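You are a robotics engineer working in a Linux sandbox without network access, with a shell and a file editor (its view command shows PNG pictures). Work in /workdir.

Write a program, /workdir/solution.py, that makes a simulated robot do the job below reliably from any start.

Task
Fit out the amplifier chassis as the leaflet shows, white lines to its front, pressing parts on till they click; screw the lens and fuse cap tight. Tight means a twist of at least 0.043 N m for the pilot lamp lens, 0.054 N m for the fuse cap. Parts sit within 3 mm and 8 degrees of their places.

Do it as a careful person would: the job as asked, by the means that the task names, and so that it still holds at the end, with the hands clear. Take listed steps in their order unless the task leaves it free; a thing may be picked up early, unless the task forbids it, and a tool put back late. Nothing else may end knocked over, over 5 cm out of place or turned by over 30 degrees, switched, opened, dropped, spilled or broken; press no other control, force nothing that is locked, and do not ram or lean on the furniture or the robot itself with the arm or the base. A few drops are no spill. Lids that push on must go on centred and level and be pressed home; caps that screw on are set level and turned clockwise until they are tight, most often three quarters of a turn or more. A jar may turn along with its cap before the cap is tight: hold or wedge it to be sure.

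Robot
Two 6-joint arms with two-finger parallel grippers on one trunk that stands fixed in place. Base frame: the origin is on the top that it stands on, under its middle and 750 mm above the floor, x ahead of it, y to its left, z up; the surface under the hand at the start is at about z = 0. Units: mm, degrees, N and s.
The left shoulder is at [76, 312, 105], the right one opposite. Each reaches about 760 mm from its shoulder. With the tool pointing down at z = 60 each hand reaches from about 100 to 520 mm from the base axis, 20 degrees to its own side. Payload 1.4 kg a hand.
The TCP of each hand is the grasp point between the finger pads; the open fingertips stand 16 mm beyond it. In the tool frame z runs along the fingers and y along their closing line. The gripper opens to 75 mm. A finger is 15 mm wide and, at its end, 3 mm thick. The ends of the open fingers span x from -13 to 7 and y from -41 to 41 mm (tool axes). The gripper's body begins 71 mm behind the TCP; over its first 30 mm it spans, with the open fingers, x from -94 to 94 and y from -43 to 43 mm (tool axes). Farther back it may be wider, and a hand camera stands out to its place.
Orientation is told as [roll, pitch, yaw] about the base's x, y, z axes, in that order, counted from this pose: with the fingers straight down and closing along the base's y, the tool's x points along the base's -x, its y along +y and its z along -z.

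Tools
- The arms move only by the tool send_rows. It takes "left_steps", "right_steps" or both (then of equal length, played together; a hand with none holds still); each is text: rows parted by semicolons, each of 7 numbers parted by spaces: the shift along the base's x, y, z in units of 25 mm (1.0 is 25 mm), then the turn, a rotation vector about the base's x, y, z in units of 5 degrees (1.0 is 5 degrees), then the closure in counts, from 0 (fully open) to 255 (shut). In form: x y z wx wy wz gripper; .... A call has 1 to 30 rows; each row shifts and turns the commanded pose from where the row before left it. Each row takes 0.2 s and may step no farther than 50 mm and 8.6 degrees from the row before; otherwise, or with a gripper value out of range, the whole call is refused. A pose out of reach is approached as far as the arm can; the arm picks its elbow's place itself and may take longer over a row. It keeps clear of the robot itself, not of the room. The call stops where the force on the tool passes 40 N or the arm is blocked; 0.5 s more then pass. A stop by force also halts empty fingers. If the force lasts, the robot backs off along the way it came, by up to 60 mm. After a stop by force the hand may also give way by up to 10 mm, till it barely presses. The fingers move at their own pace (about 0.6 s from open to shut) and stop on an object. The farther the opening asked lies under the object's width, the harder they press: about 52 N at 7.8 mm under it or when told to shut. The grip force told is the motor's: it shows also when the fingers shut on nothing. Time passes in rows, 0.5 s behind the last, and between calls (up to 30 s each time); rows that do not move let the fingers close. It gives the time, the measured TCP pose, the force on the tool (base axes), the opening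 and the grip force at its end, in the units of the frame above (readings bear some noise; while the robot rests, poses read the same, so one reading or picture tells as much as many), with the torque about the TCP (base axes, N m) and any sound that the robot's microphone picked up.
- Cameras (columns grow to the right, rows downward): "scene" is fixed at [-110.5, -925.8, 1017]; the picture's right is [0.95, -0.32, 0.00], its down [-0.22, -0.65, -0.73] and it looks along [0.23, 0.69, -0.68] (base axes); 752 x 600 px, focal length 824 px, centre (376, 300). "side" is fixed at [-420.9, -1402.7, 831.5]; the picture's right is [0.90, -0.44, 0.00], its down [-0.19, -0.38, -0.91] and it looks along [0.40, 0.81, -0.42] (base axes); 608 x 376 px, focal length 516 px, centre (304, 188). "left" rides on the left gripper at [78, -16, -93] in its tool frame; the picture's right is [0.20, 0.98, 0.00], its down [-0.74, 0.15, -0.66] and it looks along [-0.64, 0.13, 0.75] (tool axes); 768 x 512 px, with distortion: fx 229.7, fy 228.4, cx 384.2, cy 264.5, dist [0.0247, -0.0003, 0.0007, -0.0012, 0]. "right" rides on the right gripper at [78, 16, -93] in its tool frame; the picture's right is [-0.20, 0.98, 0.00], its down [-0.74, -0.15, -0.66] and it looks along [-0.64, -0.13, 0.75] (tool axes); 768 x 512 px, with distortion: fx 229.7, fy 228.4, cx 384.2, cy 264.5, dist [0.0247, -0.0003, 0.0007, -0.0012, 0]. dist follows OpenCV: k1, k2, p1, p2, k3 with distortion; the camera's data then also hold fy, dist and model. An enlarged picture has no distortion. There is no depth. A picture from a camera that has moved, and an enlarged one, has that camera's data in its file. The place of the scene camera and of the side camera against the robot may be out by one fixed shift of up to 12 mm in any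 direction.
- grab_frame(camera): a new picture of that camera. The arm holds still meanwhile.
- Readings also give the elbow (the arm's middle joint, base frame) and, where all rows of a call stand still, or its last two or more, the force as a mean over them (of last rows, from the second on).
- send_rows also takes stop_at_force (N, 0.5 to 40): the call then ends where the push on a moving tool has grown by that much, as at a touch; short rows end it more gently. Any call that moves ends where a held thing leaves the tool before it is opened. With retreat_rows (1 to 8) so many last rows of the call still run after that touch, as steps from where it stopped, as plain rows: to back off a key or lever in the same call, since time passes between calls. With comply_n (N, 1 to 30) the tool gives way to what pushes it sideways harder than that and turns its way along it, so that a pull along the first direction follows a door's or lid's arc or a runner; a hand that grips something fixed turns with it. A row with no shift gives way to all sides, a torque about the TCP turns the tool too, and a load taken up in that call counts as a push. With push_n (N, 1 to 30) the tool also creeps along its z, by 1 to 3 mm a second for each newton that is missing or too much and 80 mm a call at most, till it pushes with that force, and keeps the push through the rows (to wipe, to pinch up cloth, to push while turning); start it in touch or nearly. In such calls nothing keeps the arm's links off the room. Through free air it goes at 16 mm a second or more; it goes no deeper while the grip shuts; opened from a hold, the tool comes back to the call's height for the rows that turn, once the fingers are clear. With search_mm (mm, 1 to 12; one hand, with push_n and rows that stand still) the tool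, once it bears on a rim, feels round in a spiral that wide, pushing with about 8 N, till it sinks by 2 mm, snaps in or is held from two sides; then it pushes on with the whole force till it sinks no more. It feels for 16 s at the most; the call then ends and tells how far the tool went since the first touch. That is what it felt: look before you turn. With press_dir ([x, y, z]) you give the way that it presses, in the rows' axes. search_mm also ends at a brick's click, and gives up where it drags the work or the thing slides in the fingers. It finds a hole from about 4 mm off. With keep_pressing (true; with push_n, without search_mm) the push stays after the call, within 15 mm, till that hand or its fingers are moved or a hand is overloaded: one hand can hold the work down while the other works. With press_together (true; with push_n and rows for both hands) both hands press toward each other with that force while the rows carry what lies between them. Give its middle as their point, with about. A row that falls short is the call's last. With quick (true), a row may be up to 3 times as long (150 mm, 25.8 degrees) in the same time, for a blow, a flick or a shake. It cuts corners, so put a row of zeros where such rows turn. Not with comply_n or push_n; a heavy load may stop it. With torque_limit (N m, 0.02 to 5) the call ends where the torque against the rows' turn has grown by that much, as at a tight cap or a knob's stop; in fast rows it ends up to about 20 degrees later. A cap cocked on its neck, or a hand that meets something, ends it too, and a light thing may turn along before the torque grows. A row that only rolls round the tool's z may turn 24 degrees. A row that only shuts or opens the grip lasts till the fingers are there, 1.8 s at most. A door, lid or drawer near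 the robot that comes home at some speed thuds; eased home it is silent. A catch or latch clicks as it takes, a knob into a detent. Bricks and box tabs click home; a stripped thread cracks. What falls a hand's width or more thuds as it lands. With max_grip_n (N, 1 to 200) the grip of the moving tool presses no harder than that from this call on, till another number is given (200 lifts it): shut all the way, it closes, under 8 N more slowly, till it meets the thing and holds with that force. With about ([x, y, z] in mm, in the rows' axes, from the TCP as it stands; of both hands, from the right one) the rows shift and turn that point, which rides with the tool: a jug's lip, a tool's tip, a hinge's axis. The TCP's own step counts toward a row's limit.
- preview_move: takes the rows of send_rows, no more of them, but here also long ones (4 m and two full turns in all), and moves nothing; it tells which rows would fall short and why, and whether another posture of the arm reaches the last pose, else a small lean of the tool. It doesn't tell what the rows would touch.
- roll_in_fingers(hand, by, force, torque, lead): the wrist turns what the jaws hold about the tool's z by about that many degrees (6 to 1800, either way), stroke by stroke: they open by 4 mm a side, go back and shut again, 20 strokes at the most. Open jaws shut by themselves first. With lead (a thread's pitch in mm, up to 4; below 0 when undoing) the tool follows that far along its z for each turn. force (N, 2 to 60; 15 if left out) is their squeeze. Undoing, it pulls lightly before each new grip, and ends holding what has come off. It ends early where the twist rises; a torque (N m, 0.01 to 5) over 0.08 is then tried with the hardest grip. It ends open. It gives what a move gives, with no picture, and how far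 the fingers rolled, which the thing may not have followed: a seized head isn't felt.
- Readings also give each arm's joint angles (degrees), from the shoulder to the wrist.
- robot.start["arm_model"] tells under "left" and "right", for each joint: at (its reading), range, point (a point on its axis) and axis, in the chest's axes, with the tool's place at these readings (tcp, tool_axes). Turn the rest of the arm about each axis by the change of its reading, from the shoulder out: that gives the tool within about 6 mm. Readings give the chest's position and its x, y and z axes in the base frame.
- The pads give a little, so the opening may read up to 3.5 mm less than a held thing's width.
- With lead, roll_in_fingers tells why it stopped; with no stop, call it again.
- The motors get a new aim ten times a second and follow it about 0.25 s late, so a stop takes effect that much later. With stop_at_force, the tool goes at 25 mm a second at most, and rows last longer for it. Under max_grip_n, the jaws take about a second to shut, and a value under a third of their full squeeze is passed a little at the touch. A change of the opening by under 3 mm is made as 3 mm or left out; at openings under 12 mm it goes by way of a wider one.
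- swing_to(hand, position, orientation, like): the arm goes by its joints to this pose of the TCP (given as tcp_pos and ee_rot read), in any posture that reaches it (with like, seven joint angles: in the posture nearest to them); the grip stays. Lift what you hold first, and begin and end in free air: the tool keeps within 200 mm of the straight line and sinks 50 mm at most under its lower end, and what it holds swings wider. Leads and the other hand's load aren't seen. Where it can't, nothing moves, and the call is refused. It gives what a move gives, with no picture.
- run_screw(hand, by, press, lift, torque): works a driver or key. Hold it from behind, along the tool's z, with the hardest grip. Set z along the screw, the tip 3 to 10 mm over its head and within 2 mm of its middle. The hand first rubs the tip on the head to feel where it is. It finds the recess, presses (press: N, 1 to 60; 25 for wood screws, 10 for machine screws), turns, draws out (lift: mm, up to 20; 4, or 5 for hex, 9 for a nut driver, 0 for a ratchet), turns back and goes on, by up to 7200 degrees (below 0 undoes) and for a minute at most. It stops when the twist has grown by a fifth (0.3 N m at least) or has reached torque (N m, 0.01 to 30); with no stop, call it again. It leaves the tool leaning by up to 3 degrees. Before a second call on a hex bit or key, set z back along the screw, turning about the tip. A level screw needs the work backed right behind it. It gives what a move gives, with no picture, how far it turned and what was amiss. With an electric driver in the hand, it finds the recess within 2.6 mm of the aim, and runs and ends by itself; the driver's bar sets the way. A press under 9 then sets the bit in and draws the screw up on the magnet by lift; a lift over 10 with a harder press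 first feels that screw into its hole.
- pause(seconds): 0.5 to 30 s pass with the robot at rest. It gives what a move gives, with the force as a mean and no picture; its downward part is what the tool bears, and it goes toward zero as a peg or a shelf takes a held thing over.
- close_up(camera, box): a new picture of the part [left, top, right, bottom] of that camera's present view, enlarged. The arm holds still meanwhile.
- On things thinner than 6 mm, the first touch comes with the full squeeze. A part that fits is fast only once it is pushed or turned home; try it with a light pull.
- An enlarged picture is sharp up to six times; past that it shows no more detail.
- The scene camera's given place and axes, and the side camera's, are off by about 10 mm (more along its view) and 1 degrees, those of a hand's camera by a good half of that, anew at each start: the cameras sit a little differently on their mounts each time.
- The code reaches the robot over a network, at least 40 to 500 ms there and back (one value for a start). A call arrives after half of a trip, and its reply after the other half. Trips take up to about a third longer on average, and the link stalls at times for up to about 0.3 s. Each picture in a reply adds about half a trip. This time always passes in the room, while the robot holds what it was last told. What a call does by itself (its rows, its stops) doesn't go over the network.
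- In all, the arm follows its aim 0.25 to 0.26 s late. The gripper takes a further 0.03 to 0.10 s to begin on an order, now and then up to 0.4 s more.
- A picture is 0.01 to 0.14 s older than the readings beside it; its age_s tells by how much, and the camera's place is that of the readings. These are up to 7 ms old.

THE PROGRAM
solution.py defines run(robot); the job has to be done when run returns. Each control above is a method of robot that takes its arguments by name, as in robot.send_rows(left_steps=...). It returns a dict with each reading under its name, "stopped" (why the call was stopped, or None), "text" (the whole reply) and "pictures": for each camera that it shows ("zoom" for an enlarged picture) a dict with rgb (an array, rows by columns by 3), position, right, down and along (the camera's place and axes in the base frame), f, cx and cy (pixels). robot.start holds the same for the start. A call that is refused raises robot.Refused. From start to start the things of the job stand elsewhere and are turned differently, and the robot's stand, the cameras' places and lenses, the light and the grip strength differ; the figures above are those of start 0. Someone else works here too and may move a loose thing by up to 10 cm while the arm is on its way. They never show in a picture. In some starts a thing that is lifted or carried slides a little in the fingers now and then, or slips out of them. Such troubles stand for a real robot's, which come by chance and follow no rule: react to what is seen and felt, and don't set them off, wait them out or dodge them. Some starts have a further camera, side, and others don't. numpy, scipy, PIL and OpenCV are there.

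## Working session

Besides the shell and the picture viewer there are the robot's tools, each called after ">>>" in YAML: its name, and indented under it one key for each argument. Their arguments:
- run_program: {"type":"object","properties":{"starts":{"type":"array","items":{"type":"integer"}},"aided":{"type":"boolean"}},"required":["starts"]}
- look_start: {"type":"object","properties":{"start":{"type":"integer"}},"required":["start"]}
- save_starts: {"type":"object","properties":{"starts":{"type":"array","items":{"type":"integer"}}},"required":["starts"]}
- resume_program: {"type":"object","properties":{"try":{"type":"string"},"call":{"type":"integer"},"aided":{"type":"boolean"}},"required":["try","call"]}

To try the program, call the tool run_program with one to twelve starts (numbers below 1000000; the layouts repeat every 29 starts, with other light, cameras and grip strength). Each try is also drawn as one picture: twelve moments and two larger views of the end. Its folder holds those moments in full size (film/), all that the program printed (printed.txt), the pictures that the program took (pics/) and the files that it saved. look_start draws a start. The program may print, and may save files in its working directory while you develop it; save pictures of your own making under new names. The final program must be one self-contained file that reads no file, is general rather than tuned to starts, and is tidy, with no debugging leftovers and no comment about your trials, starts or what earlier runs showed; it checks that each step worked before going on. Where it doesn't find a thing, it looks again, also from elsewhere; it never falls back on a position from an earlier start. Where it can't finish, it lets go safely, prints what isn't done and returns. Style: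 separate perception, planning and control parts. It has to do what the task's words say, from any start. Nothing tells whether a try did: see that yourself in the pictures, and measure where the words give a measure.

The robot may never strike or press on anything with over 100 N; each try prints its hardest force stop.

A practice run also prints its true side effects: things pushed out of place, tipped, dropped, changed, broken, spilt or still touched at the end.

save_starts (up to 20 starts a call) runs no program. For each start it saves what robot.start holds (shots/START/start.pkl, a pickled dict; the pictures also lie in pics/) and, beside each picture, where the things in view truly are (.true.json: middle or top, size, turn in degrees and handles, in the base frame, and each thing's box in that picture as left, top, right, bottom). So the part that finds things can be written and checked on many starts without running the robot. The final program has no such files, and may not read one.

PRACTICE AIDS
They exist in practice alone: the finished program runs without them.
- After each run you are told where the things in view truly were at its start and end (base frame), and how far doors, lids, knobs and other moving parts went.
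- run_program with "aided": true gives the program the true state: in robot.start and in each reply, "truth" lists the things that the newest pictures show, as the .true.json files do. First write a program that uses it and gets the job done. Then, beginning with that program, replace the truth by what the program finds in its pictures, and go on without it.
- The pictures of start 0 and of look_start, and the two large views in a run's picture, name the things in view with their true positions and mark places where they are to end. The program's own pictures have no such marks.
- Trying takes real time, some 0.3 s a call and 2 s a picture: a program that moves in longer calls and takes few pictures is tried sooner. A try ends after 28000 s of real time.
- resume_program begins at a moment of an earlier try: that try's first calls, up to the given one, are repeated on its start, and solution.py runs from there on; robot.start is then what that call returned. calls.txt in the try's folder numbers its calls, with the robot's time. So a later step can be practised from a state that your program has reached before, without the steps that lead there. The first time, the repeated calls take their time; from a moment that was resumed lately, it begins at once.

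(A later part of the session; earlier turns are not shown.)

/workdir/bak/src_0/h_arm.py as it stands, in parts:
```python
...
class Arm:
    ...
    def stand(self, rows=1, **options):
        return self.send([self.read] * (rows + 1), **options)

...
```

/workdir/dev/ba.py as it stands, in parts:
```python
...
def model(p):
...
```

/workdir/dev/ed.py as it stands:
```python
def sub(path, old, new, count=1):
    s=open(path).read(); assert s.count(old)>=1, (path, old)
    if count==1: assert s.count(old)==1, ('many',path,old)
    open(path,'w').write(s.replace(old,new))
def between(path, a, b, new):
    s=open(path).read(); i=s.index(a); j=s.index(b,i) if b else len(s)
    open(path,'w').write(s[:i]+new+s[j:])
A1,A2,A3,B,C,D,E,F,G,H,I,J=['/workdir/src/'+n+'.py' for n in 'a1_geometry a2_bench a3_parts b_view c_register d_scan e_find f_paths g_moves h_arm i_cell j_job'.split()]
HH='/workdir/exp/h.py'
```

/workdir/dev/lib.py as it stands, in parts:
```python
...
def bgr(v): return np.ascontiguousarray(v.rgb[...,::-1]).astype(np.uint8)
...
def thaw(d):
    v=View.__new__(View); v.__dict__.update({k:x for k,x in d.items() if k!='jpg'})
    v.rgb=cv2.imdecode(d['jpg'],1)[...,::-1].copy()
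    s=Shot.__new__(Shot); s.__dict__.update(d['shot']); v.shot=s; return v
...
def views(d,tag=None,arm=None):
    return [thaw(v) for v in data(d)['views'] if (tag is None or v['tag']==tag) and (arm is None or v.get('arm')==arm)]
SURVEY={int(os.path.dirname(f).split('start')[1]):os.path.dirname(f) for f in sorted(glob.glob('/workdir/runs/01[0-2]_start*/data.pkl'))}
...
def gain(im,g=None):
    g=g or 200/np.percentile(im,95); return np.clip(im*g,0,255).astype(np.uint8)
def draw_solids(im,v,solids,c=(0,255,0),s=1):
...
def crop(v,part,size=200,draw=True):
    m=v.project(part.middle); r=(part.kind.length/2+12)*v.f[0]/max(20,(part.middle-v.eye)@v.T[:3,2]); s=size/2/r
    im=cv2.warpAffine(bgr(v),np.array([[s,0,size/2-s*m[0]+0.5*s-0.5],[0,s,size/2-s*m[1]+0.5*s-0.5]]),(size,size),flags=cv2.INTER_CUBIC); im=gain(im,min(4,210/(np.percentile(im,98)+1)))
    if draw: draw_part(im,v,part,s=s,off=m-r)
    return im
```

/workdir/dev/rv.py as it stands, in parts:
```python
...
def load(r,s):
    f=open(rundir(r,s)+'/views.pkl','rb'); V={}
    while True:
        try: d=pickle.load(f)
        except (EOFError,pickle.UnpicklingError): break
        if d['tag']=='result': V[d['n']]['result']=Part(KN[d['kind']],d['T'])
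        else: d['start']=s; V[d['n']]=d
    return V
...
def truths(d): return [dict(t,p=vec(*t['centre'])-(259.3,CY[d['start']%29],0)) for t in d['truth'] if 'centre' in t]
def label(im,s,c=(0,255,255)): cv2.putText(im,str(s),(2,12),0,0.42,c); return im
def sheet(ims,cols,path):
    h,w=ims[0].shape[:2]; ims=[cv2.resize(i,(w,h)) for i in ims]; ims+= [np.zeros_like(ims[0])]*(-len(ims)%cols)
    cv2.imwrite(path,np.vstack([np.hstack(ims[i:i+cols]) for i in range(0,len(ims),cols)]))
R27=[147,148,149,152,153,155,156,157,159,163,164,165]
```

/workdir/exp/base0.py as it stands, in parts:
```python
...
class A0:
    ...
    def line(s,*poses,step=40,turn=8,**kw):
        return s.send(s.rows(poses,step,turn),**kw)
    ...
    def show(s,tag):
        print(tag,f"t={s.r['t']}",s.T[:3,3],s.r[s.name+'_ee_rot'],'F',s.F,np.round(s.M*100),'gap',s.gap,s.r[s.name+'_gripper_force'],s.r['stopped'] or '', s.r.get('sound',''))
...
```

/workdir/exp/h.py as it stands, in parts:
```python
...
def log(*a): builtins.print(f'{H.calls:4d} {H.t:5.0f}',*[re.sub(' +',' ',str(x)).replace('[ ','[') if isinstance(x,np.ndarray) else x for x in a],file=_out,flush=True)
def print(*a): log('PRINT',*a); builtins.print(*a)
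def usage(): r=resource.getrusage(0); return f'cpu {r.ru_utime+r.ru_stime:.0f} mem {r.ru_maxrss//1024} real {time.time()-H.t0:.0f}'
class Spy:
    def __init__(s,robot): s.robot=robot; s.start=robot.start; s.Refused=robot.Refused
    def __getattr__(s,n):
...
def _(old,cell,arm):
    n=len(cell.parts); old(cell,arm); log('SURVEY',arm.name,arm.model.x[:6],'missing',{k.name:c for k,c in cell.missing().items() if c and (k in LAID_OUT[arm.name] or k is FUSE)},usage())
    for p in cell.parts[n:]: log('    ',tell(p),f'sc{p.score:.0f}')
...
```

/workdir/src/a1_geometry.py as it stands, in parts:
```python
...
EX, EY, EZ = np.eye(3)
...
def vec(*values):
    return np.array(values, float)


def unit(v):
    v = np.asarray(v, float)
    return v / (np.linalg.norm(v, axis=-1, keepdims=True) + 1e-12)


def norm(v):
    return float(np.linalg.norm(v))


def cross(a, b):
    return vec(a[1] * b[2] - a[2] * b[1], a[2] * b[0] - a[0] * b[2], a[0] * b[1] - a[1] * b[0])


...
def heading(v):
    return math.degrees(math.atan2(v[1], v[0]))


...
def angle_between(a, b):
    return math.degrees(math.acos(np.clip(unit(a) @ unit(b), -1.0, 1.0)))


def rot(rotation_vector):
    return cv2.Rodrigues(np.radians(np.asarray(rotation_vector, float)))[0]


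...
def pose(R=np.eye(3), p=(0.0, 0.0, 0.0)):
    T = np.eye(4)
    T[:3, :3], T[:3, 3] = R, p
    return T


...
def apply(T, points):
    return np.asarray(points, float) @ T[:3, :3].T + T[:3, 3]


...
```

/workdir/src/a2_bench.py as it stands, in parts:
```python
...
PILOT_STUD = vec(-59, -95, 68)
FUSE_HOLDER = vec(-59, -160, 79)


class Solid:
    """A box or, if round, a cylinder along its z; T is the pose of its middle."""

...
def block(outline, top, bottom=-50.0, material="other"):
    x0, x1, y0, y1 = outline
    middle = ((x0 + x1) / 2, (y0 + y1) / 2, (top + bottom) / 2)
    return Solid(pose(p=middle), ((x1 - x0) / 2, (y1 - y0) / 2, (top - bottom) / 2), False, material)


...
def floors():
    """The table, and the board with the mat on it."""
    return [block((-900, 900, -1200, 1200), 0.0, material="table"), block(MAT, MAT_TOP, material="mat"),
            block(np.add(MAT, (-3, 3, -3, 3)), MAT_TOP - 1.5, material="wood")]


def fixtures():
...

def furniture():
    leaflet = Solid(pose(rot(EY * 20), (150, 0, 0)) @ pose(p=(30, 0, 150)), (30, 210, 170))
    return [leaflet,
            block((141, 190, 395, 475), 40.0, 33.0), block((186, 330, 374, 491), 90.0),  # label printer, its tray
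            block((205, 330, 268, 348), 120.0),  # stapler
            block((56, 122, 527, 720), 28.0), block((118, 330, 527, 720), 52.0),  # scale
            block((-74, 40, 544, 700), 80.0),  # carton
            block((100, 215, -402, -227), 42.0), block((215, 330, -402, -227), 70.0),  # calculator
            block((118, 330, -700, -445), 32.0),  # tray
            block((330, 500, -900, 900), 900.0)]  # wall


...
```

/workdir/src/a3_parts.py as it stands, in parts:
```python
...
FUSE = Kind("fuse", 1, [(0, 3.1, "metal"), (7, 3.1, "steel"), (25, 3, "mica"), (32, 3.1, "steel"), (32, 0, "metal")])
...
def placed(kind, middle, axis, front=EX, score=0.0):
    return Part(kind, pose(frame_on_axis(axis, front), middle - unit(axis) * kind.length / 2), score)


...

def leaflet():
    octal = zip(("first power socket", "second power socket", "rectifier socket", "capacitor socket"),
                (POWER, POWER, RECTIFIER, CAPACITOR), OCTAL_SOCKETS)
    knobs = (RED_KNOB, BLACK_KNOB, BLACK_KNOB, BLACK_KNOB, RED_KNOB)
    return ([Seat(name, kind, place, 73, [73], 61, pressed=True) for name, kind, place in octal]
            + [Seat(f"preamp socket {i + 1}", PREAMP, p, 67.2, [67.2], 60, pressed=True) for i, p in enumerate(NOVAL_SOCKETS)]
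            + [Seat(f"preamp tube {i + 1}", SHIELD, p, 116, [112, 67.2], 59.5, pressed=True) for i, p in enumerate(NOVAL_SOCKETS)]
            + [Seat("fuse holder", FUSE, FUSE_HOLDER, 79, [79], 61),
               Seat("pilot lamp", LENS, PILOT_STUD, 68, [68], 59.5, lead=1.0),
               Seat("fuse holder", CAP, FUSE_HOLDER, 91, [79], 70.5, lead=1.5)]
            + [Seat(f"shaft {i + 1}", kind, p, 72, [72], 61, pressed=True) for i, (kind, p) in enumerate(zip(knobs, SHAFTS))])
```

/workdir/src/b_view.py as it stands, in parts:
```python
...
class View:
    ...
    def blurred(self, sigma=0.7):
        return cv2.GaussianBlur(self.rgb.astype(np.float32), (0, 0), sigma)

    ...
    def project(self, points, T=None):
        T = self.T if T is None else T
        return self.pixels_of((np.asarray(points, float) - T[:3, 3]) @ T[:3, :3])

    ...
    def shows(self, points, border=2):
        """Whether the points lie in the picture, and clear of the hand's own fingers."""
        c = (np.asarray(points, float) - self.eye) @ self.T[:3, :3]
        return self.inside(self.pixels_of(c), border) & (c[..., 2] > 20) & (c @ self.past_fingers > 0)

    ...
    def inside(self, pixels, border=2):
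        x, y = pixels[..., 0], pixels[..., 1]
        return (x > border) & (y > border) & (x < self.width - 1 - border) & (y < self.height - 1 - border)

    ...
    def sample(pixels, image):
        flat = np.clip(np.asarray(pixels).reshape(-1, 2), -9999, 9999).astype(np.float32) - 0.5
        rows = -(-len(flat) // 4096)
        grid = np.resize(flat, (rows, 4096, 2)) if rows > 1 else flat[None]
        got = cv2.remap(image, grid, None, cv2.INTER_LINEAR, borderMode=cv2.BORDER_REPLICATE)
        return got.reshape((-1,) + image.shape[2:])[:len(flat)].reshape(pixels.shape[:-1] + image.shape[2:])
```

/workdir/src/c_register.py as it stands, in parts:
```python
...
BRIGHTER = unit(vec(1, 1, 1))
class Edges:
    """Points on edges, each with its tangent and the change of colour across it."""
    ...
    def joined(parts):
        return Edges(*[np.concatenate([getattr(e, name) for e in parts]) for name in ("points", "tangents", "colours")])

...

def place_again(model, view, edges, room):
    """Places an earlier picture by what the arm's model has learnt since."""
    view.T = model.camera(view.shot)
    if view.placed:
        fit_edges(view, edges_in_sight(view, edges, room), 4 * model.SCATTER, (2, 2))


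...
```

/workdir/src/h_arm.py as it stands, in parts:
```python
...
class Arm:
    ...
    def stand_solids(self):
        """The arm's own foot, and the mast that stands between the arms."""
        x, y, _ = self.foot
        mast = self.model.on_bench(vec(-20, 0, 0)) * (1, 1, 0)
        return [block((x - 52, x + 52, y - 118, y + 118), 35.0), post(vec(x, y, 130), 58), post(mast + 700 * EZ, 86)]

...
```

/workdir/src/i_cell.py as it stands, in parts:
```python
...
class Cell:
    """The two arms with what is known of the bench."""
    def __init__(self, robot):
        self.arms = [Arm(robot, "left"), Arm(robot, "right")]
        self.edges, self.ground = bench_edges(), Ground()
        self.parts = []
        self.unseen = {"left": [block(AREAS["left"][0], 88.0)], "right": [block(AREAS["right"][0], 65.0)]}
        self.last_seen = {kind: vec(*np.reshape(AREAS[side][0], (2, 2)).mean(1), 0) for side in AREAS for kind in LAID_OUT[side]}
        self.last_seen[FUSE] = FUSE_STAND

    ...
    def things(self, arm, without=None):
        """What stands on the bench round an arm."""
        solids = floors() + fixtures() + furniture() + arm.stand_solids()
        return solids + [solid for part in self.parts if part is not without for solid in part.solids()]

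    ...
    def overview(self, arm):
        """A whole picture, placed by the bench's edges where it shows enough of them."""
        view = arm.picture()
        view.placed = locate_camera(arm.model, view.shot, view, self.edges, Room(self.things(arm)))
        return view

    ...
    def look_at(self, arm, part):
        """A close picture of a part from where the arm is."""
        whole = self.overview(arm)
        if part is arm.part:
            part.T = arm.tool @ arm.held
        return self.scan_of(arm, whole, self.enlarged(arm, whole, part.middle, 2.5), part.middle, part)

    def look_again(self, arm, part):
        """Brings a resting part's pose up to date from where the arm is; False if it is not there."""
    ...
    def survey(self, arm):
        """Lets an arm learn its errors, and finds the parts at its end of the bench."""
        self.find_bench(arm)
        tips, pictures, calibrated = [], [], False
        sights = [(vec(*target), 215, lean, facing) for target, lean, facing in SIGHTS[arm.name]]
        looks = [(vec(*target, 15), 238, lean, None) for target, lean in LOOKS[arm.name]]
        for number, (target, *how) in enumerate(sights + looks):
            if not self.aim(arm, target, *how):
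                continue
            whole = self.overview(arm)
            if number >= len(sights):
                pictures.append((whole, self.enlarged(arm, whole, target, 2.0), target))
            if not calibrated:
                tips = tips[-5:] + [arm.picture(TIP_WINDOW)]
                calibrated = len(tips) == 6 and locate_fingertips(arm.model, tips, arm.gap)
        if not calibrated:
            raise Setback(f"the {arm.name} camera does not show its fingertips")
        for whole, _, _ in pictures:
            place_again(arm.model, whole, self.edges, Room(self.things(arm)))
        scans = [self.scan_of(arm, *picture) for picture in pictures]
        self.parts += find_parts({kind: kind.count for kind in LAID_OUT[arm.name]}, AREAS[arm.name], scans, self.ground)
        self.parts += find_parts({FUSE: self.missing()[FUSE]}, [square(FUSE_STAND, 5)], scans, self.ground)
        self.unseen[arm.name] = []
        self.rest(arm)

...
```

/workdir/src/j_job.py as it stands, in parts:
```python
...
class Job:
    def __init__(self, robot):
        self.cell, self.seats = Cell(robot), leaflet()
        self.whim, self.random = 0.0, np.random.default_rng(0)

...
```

View /workdir/v/a.png

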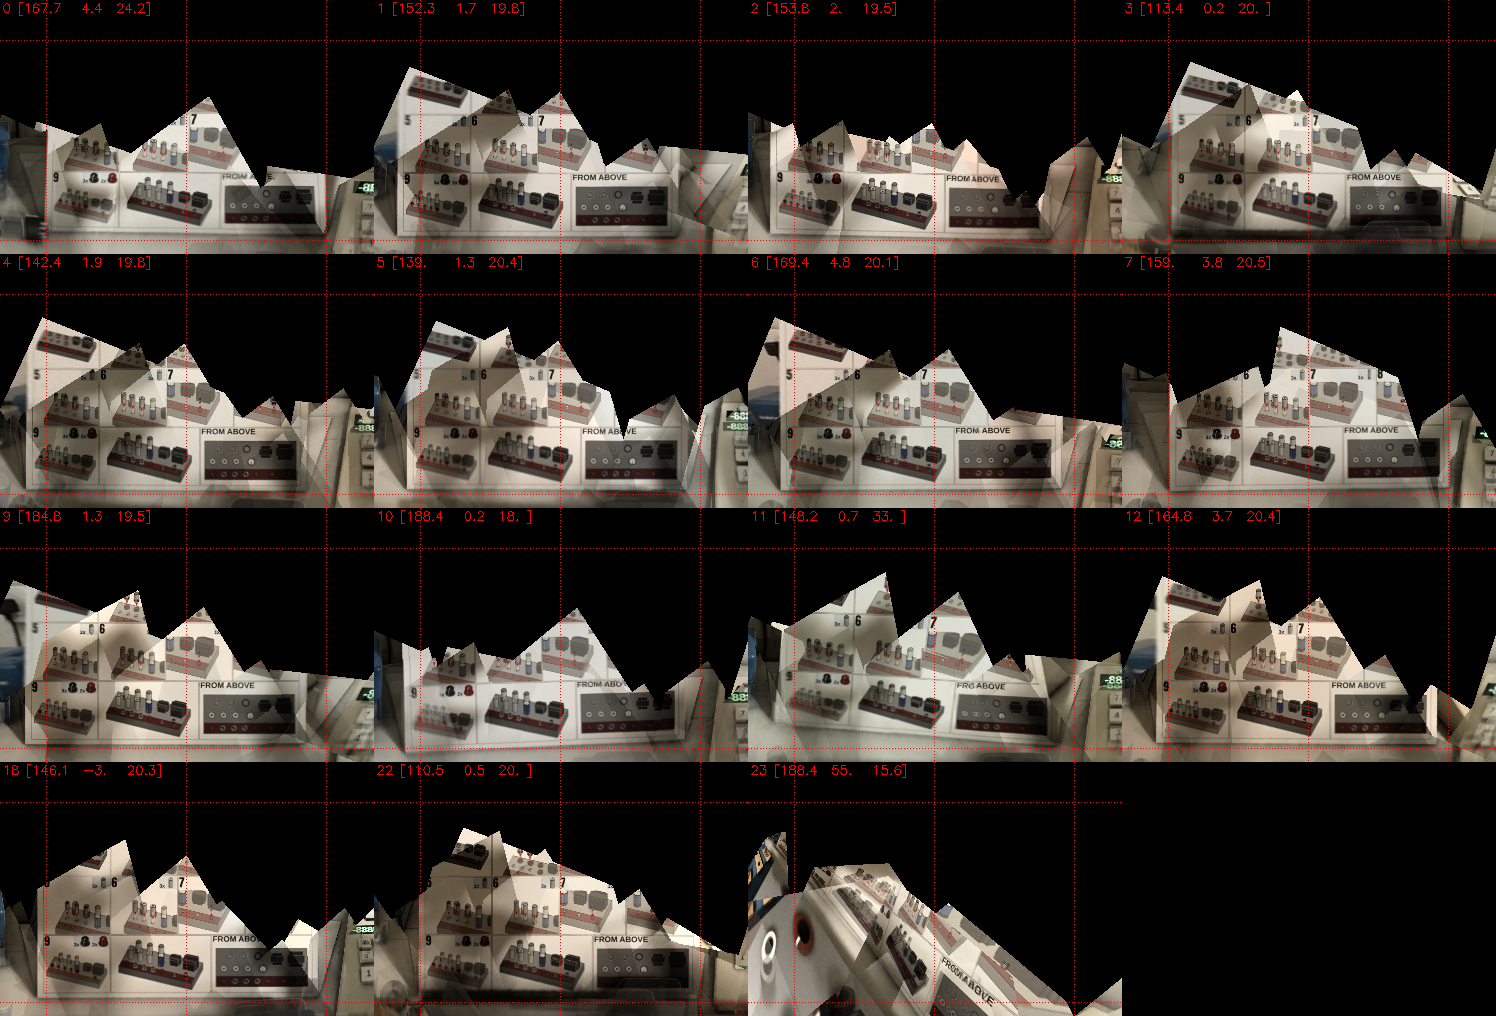

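```bash
cd /workdir; cat > dev/t43.py <<'E'
exec(open('/workdir/dev/rv.py').read())
side=sys.argv[1]
ims=[]
for s in sorted(SURVEY):
    V=[v for v in views(SURVEY[s]) if v.tag=='whole']
    tg=vec(130,480,30) if side=='l' else vec(130,-420,30)
    v=min(V,key=lambda v:norm((v.eye-tg)[:2])+angle_between(v.T[:3,2],tg-v.eye)*3)
    im=gain(bgr(v)); im=cv2.resize(im,None,fx=2,fy=2,interpolation=cv2.INTER_CUBIC); draw_solids(im,v,furniture()[1:-1],s=2)
    x0,x1,y0,y1=(-90,300,240,700) if side=='l' else (0,330,-620,-190)
    X,Y=np.meshgrid(np.arange(x1,x0,-1.2),np.arange(y1,y0,-1.2),indexing='ij')
    P=np.stack([X,Y,0*X+30],-1); px=v.project(P)*2; o=v.sample(px,im); o[~v.inside(px/2,0)]=0
    ims.append(label(np.ascontiguousarray(o),s))
sheet(ims,4,f'v/{side}.png')
E
timeout 500 python3 dev/t43.py l; timeout 500 python3 dev/t43.py r
```

```text
(no output)
```

View /workdir/v/l.png

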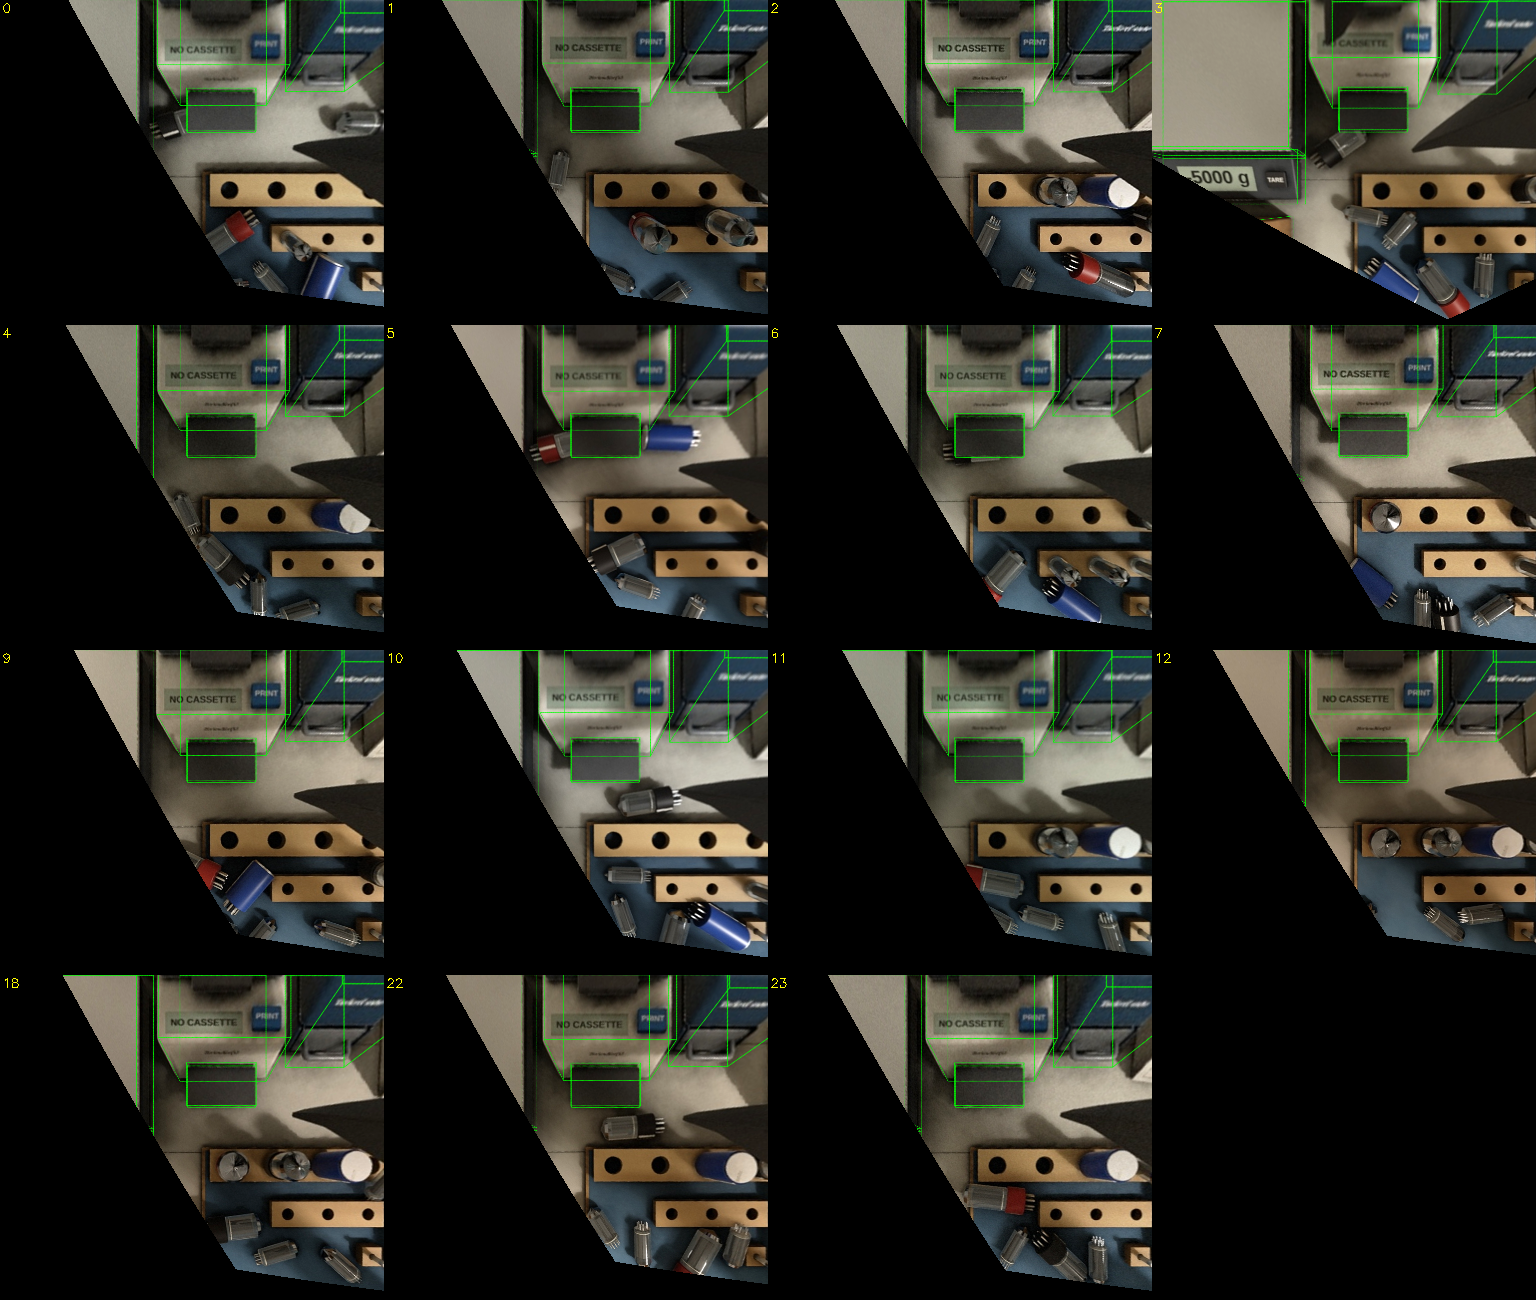

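View /workdir/v/r.png

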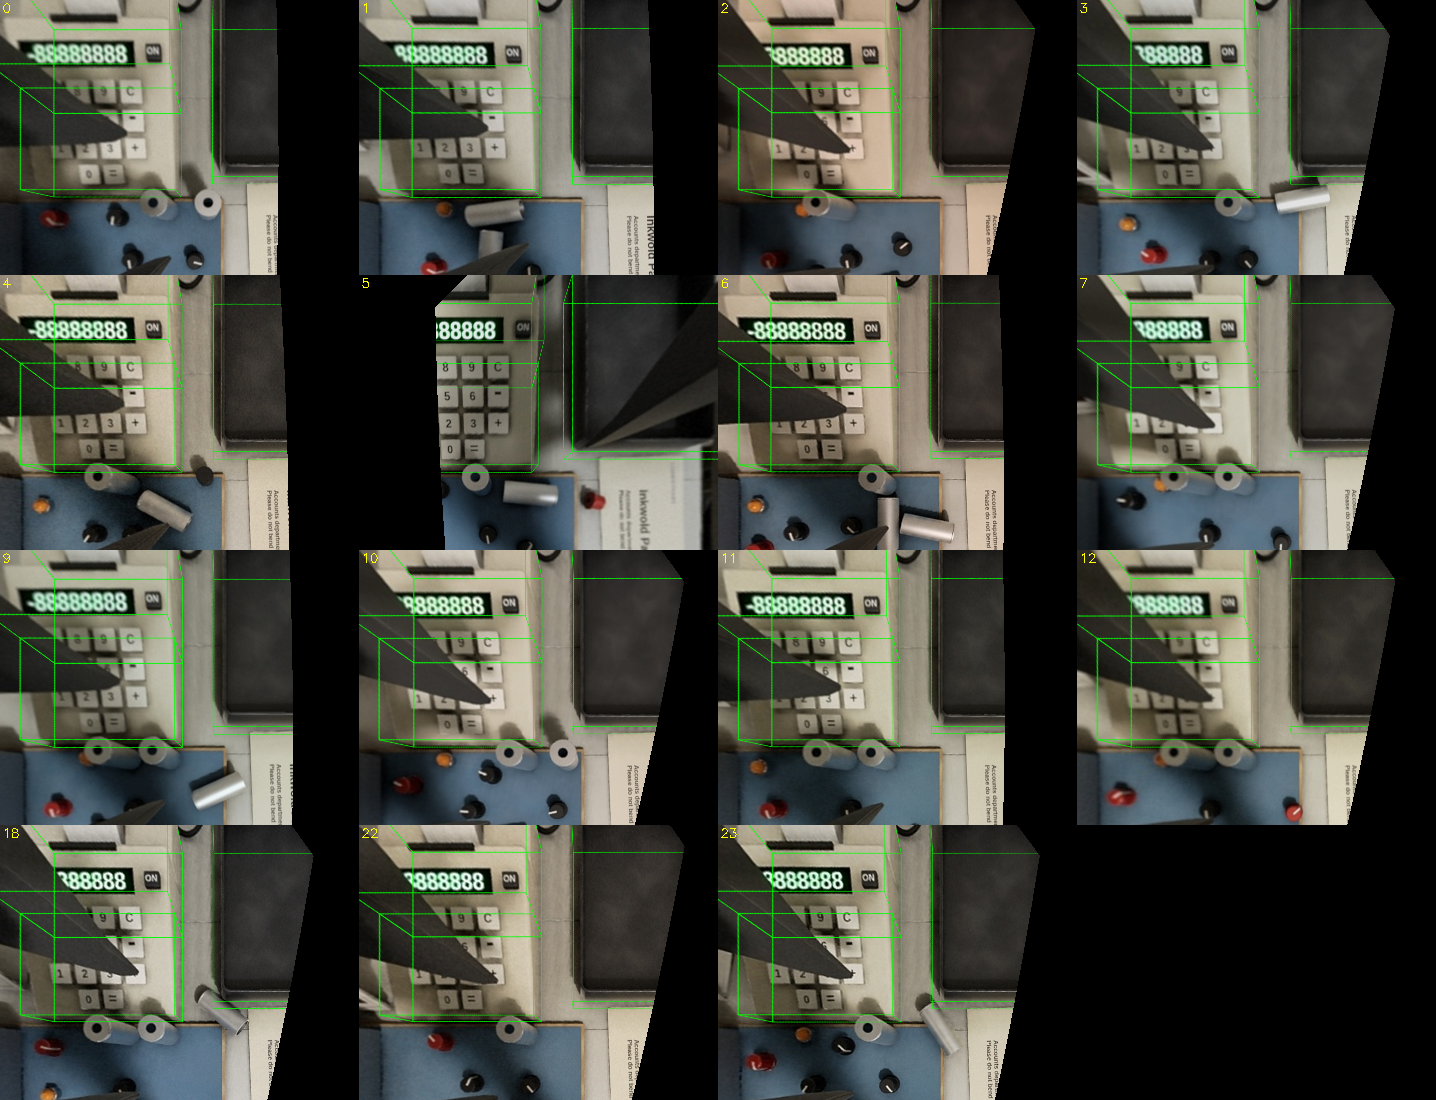

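```bash
cd /workdir; cat > dev/t44.py <<'E'
exec(open('/workdir/dev/rv.py').read())
def plane(p,Y,S):
    x0,yaw,tilt=p
    R=rot(EZ*yaw)@rot(EY*tilt)
    return np.stack([0*Y,Y,S],-1)@R.T+(x0,0,0)
ims=[]
for s,res in ((4,(142.4,1.9,20)),(18,(146.1,-2.95,20))):
    Y,S=np.meshgrid(np.arange(260,-220,-.5),np.arange(230,-10,-.5)); P=plane(res,Y,S)
    V=[v for v in views(SURVEY[s]) if v.tag=='whole']
    num=0;den=1e-19
    for v in V:
        ok=v.inside(v.project(P))&(((P-v.eye)@v.T[:3,:3])@vec(0,-1,0.25)>0)
        w=ok*(np.abs(unit(v.eye-P)@(rot(EZ*res[1])@rot(EY*res[2]))[:,0])/np.linalg.norm(v.eye-P,axis=-1)*200)**12
        num=num+v.sample(v.project(P),v.rgb)*w[...,None]; den=den+w[...,None]
    im=gain(np.ascontiguousarray((num/den)[...,::-1]))
    for y in range(-200,251,50): im[::4,int((260-y)*2)]=(0,0,255); cv2.putText(im,str(y),(int((260-y)*2),12),0,0.4,(0,255,255))
    for z in range(0,230,50): im[int((230-z)*2),::4]=(0,0,255); cv2.putText(im,str(z),(0,int((230-z)*2)),0,0.4,(0,255,255))
    ims.append(im)
sheet(ims,1,'v/a.png')
E
timeout 500 python3 dev/t44.py
```

```text
(no output)
```

View /workdir/v/a.png

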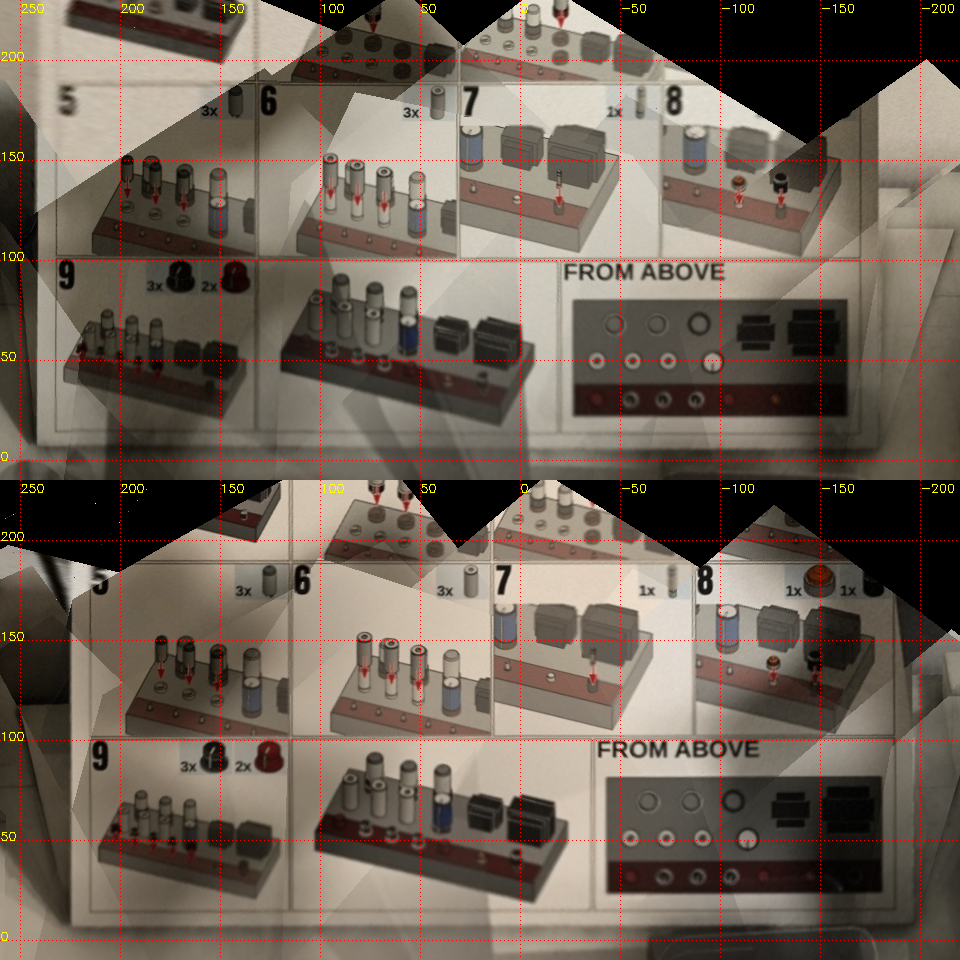

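```bash
cd /workdir; cat > /tmp/e.py <<'E'
exec(open('/workdir/dev/ed.py').read())
sub(A2,'''def furniture():
    leaflet = Solid(pose(rot(EY * 20), (150, 0, 0)) @ pose(p=(30, 0, 150)), (30, 210, 170))
    return [leaflet,
            block((141, 190, 395, 475), 40.0, 33.0)''','''def leaflet_pose(x, y, turn):
    """The leaflet leans back behind the chassis; its origin is the middle of its lower edge."""
    return pose(rot(EZ * turn) @ rot(EY * 20), (x, y, 0))


def leaflet_solid(T, spare=3.0):
    return Solid(T @ pose(p=(30, 0, 150)), (30 + spare, 210 + spare, 160 + spare))


def furniture():
    return [block((141, 190, 395, 475), 40.0, 33.0)''')
sub(C,'''def place_again(''','''def locate_leaflet(views):
    """The leaflet's pose, from the outlines of the dark pictures along its foot; None if they do not show."""
    outlines = [np.array([(0, y, z) for y, z in corners + corners[:1]], float) for corners in LEAFLET_PICTURES]
    edges = Edges.joined([Edges.line(outline, BRIGHTER, 11) for outline in outlines])
    points = edges.points + 3.5 * np.cross(EX, edges.tangents) * vec(1, -1)[:, None, None]
    images = [np.log(view.blurred(1.5).mean(-1) + 12) for view in views]

    def score(changes):
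        placed_points = np.array([apply(leaflet_pose(*(LEAFLET_GUESS + change)), points) for change in changes])
        total, count = 0.0, len(edges) / 2
        for view, image in zip(views, images):
            light, seen = view.sample(view.project(placed_points), image), view.shows(placed_points).all(1)
            total, count = total + np.sum(np.tanh(2.5 * (light[:, 0] - light[:, 1])) * seen, 1), count + seen.sum(1)
        return total / count

    change, fit = best_guess(score, np.diag(vec(28, 20, 3)), 3000, 6, 300)
    return leaflet_pose(*(LEAFLET_GUESS + change)) if fit > 0.4 else None


def place_again(''')
sub(A2,'''FUSE_HOLDER = vec(-59, -160, 79)
''','''FUSE_HOLDER = vec(-59, -160, 79)
LEAFLET_GUESS = vec(150, 20, 0)
LEAFLET_PICTURES = [[(-57.5, 22), (-57.5, 80), (-194.5, 80), (-194.5, 22)], [(87.5, 46), (71, 80), (-38, 57), (-22, 19)],
                    [(196.5, 40), (183.5, 67), (105.5, 50), (116.5, 22)]]
''')
E
python3 /tmp/e.py; cat > dev/t45.py <<'E'
exec(open('/workdir/dev/rv.py').read())
old=best_guess
def best_guess(*a):
    global last
    last=old(*a); return last
for s in sorted(SURVEY):
    W=[v for v in views(SURVEY[s]) if v.tag=='whole']; o=[]
    for V in (W[:4],W[:1],[v for v in W if v.arm=='right'][:3]):
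        t=time.time(); T=locate_leaflet(V); o.append(f'{last[0]+LEAFLET_GUESS} {last[1]:.2f}')
    print(s,o,round(time.time()-t,1))
E
timeout 500 python3 dev/t45.py
```

```text
0 ['[198.14  13.73  -0.86] 0.25', '[195.76  16.09  -1.86] 0.17', '[200.36  37.28   0.2 ] 0.29'] 0.4
1 ['[174.73  47.18  -2.04] 0.29', '[186.98   6.17   4.51] 0.25', '[176.39  69.79  -1.5 ] 0.32'] 0.4
2 ['[174.51  52.17  -3.65] 0.27', '[106.36  28.06   1.  ] 0.19', '[168.8   69.52   0.7 ] 0.34'] 0.4
3 ['[133.86   2.72  -3.95] 0.24', '[136.92  23.98   0.38] 0.20', '[139.66  50.41  -3.96] 0.33'] 0.4
4 ['[163.62  43.58  -1.9 ] 0.28', '[175.99   2.44   4.71] 0.27', '[165.31  65.39  -1.17] 0.32'] 0.4
5 ['[161.26  31.84  -2.48] 0.27', '[103.64  31.83  -4.02] 0.25', '[162.96  55.53  -1.51] 0.29'] 0.4
6 ['[192.38  32.45   1.3 ] 0.28', '[127.74  33.84  -1.19] 0.22', '[194.84  55.12   1.84] 0.30'] 0.4
7 ['[183.64   7.28   0.45] 0.26', '[121.98  34.94  -0.77] 0.17', '[180.93  31.64   3.7 ] 0.39'] 0.4
9 ['[211.04  46.18  -3.21] 0.30', '[226.52   5.12   5.04] 0.28', '[199.82  18.07   3.57] 0.24'] 0.4
10 ['[212.34  39.61  -1.84] 0.30', '[208.74  37.62   0.26] 0.19', '[211.52  62.26  -0.48] 0.37'] 0.4
11 ['[220.37  39.12   3.59] 0.25', '[202.3   -4.53  -0.44] 0.25', '[237.05   1.42  -2.05] 0.33'] 0.3
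12 ['[187.81  29.38  -0.69] 0.26', '[127.29  48.04  -1.62] 0.21', '[189.24  51.66   0.39] 0.28'] 0.3
18 ['[172.83  23.18  -6.98] 0.26', '[170.65 -15.5   -3.95] 0.24', '[172.96  46.07  -5.42] 0.33'] 0.3
22 ['[130.33  10.59  -3.17] 0.25', '[139.07 -28.41   2.77] 0.23', '[132.11  34.8   -2.8 ] 0.30'] 0.3
23 ['[141.05 -61.01   0.54] 0.27', '[198.55   4.96   2.7 ] 0.20', '[164.08  23.24  -6.08] 0.29'] 0.3
```

```bash
cd /workdir; sed -i 's/points = edges.points + 3.5 \* np.cross(EX, edges.tangents) \* vec(1, -1)/points = edges.points + 3.5 * np.cross(edges.tangents, EX) * vec(1, -1)/' src/c_register.py; timeout 500 python3 dev/t45.py
```

```text
0 ['[174.48   3.11   3.21] 0.56', '[174.91  -0.19   4.07] 0.34', '[174.6    1.79   4.16] 0.61'] 0.4
1 ['[152.58  37.12   1.19] 0.61', '[152.71  36.53   1.54] 0.40', '[152.13  36.75   1.58] 0.64'] 0.4
2 ['[153.01  38.55   0.85] 0.57', '[160.81  39.68   5.81] 0.31', '[150.48  35.97   1.07] 0.64'] 0.4
3 ['[114.24  -1.67  -0.31] 0.51', '[115.83  -1.     0.37] 0.32', '[113.06  -5.96  -0.09] 0.50'] 0.4
4 ['[142.29  32.81   1.4 ] 0.58', '[142.47  32.92   1.5 ] 0.38', '[142.13  31.92   1.91] 0.65'] 0.4
5 ['[140.59  22.59   0.8 ] 0.58', '[143.14  25.04   1.91] 0.39', '[139.82  20.98   1.47] 0.62'] 0.4
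6 ['[169.75  23.64   4.59] 0.59', '[171.1   25.37   5.26] 0.40', '[170.1   22.98   5.35] 0.60'] 0.4
7 ['[161.94   1.2    3.96] 0.59', '[170.45   1.89   8.41] 0.33', '[162.43   0.5    4.18] 0.69'] 0.4
9 ['[185.21  33.17   1.49] 0.61', '[186.55  36.73   1.53] 0.42', '[185.84  35.2    1.25] 0.59'] 0.4
10 ['[186.71  26.89   2.88] 0.60', '[186.86  25.97   2.91] 0.36', '[186.76  27.21   3.29] 0.63'] 0.4
11 ['[165.52  28.94  -4.55] 0.61', '[168.73  30.3   -3.29] 0.39', '[164.65  27.79  -3.83] 0.66'] 0.4
12 ['[165.6   20.76   3.07] 0.60', '[168.09  22.66   4.16] 0.39', '[165.66  20.5    3.74] 0.62'] 0.4
18 ['[149.4   15.97  -3.13] 0.60', '[152.3   16.84  -1.75] 0.37', '[149.35  16.77  -2.58] 0.64'] 0.4
22 ['[111.54   4.63   0.22] 0.49', '[113.78   6.37   1.28] 0.30', '[110.58   3.96   0.19] 0.61'] 0.4
23 ['[155.97  40.17  -7.81] 0.52', '[163.71  40.56  -2.87] 0.30', '[154.43  38.99  -7.82] 0.66'] 0.4
```

```bash
cd /workdir; cat > /tmp/e.py <<'E'
exec(open('/workdir/dev/ed.py').read())
sub(A2,'''def leaflet_solid(T, spare=3.0):
    return Solid(T @ pose(p=(30, 0, 150)), (30 + spare, 210 + spare, 160 + spare))
''','''def leaflet_solid(T=None):
    """The room that the leaflet takes up at a pose or, as long as that is not known, anywhere that it may stand."""
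    if T is None:
        return Solid(leaflet_pose(105, 20, 0) @ pose(p=(70, 0, 150)), (70, 240, 170))
    return Solid(T @ pose(p=(30, 0, 150)), (37, 217, 167))
''')
sub(I,'''        self.parts = []
        self.unseen''','''        self.parts, self.leaflet = [], None
        self.unseen''')
sub(I,"solids = floors() + fixtures() + furniture() + arm.stand_solids()","solids = floors() + fixtures() + furniture() + [leaflet_solid(self.leaflet)] + arm.stand_solids()")
sub(I,'''        tips, pictures, calibrated = [], [], False
''','''        tips, wholes, pictures, calibrated = [], [], [], False
''')
sub(I,'''            whole = self.overview(arm)
            if number >= len(sights):
''','''            whole = self.overview(arm)
            wholes += [whole] * whole.placed
            if self.leaflet is None and len(wholes) >= 3:
                self.leaflet = locate_leaflet(wholes)
            if number >= len(sights):
''')
sub(A3,'def leaflet():','def seats_in_order():')
sub(J,'Cell(robot), leaflet()','Cell(robot), seats_in_order()')
sub(HH,"log('SURVEY',arm.name,arm.model.x[:6],","log('SURVEY',arm.name,arm.model.x[:6],'leaflet',None if cell.leaflet is None else vec(*cell.leaflet[:2,3],heading(cell.leaflet[:3,0])),")
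E
python3 /tmp/e.py; grep -n "leaflet()" -r dev exp src | head; sed -i 's/[^_]leaflet()/ seats_in_order()/' dev/p5.py dev/fake.py
cat > dev/t46.py <<'E'
exec(open('/workdir/dev/rv.py').read())
ims=[]
F0=placed(FUSE,vec(-42.3,247.1,25),EZ)
for s in R27:
    V=load(27,s); k=0
    c=[]
    for n,d in V.items():
        t=[t for t in truths(d) if t['name']=='mains fuse']
        v=thaw(d)
        p=placed(FUSE,t[0]['p'],EZ) if t and t[0]['tilt']<10 else F0
        if v.shows(p.middle,30) and norm(v.eye-p.middle)<270 and (n<12 or norm(d['target']-p.middle)<10): c.append((norm(v.eye-p.middle),n,v,p))
    for _,n,v,p in sorted(c,key=lambda x:x[0])[:4]: ims.append(label(crop(v,p,180,False),f'{s} #{n} {angle_between(v.eye-p.middle,EZ):.0f}'))
sheet(ims,8,'v/a.png')
E
timeout 500 python3 dev/t46.py
```

```text
dev/p1.py:39:    for seat in leaflet():
dev/p5.py:8:    for seat in leaflet()[:int(ARGS[1])]:
```

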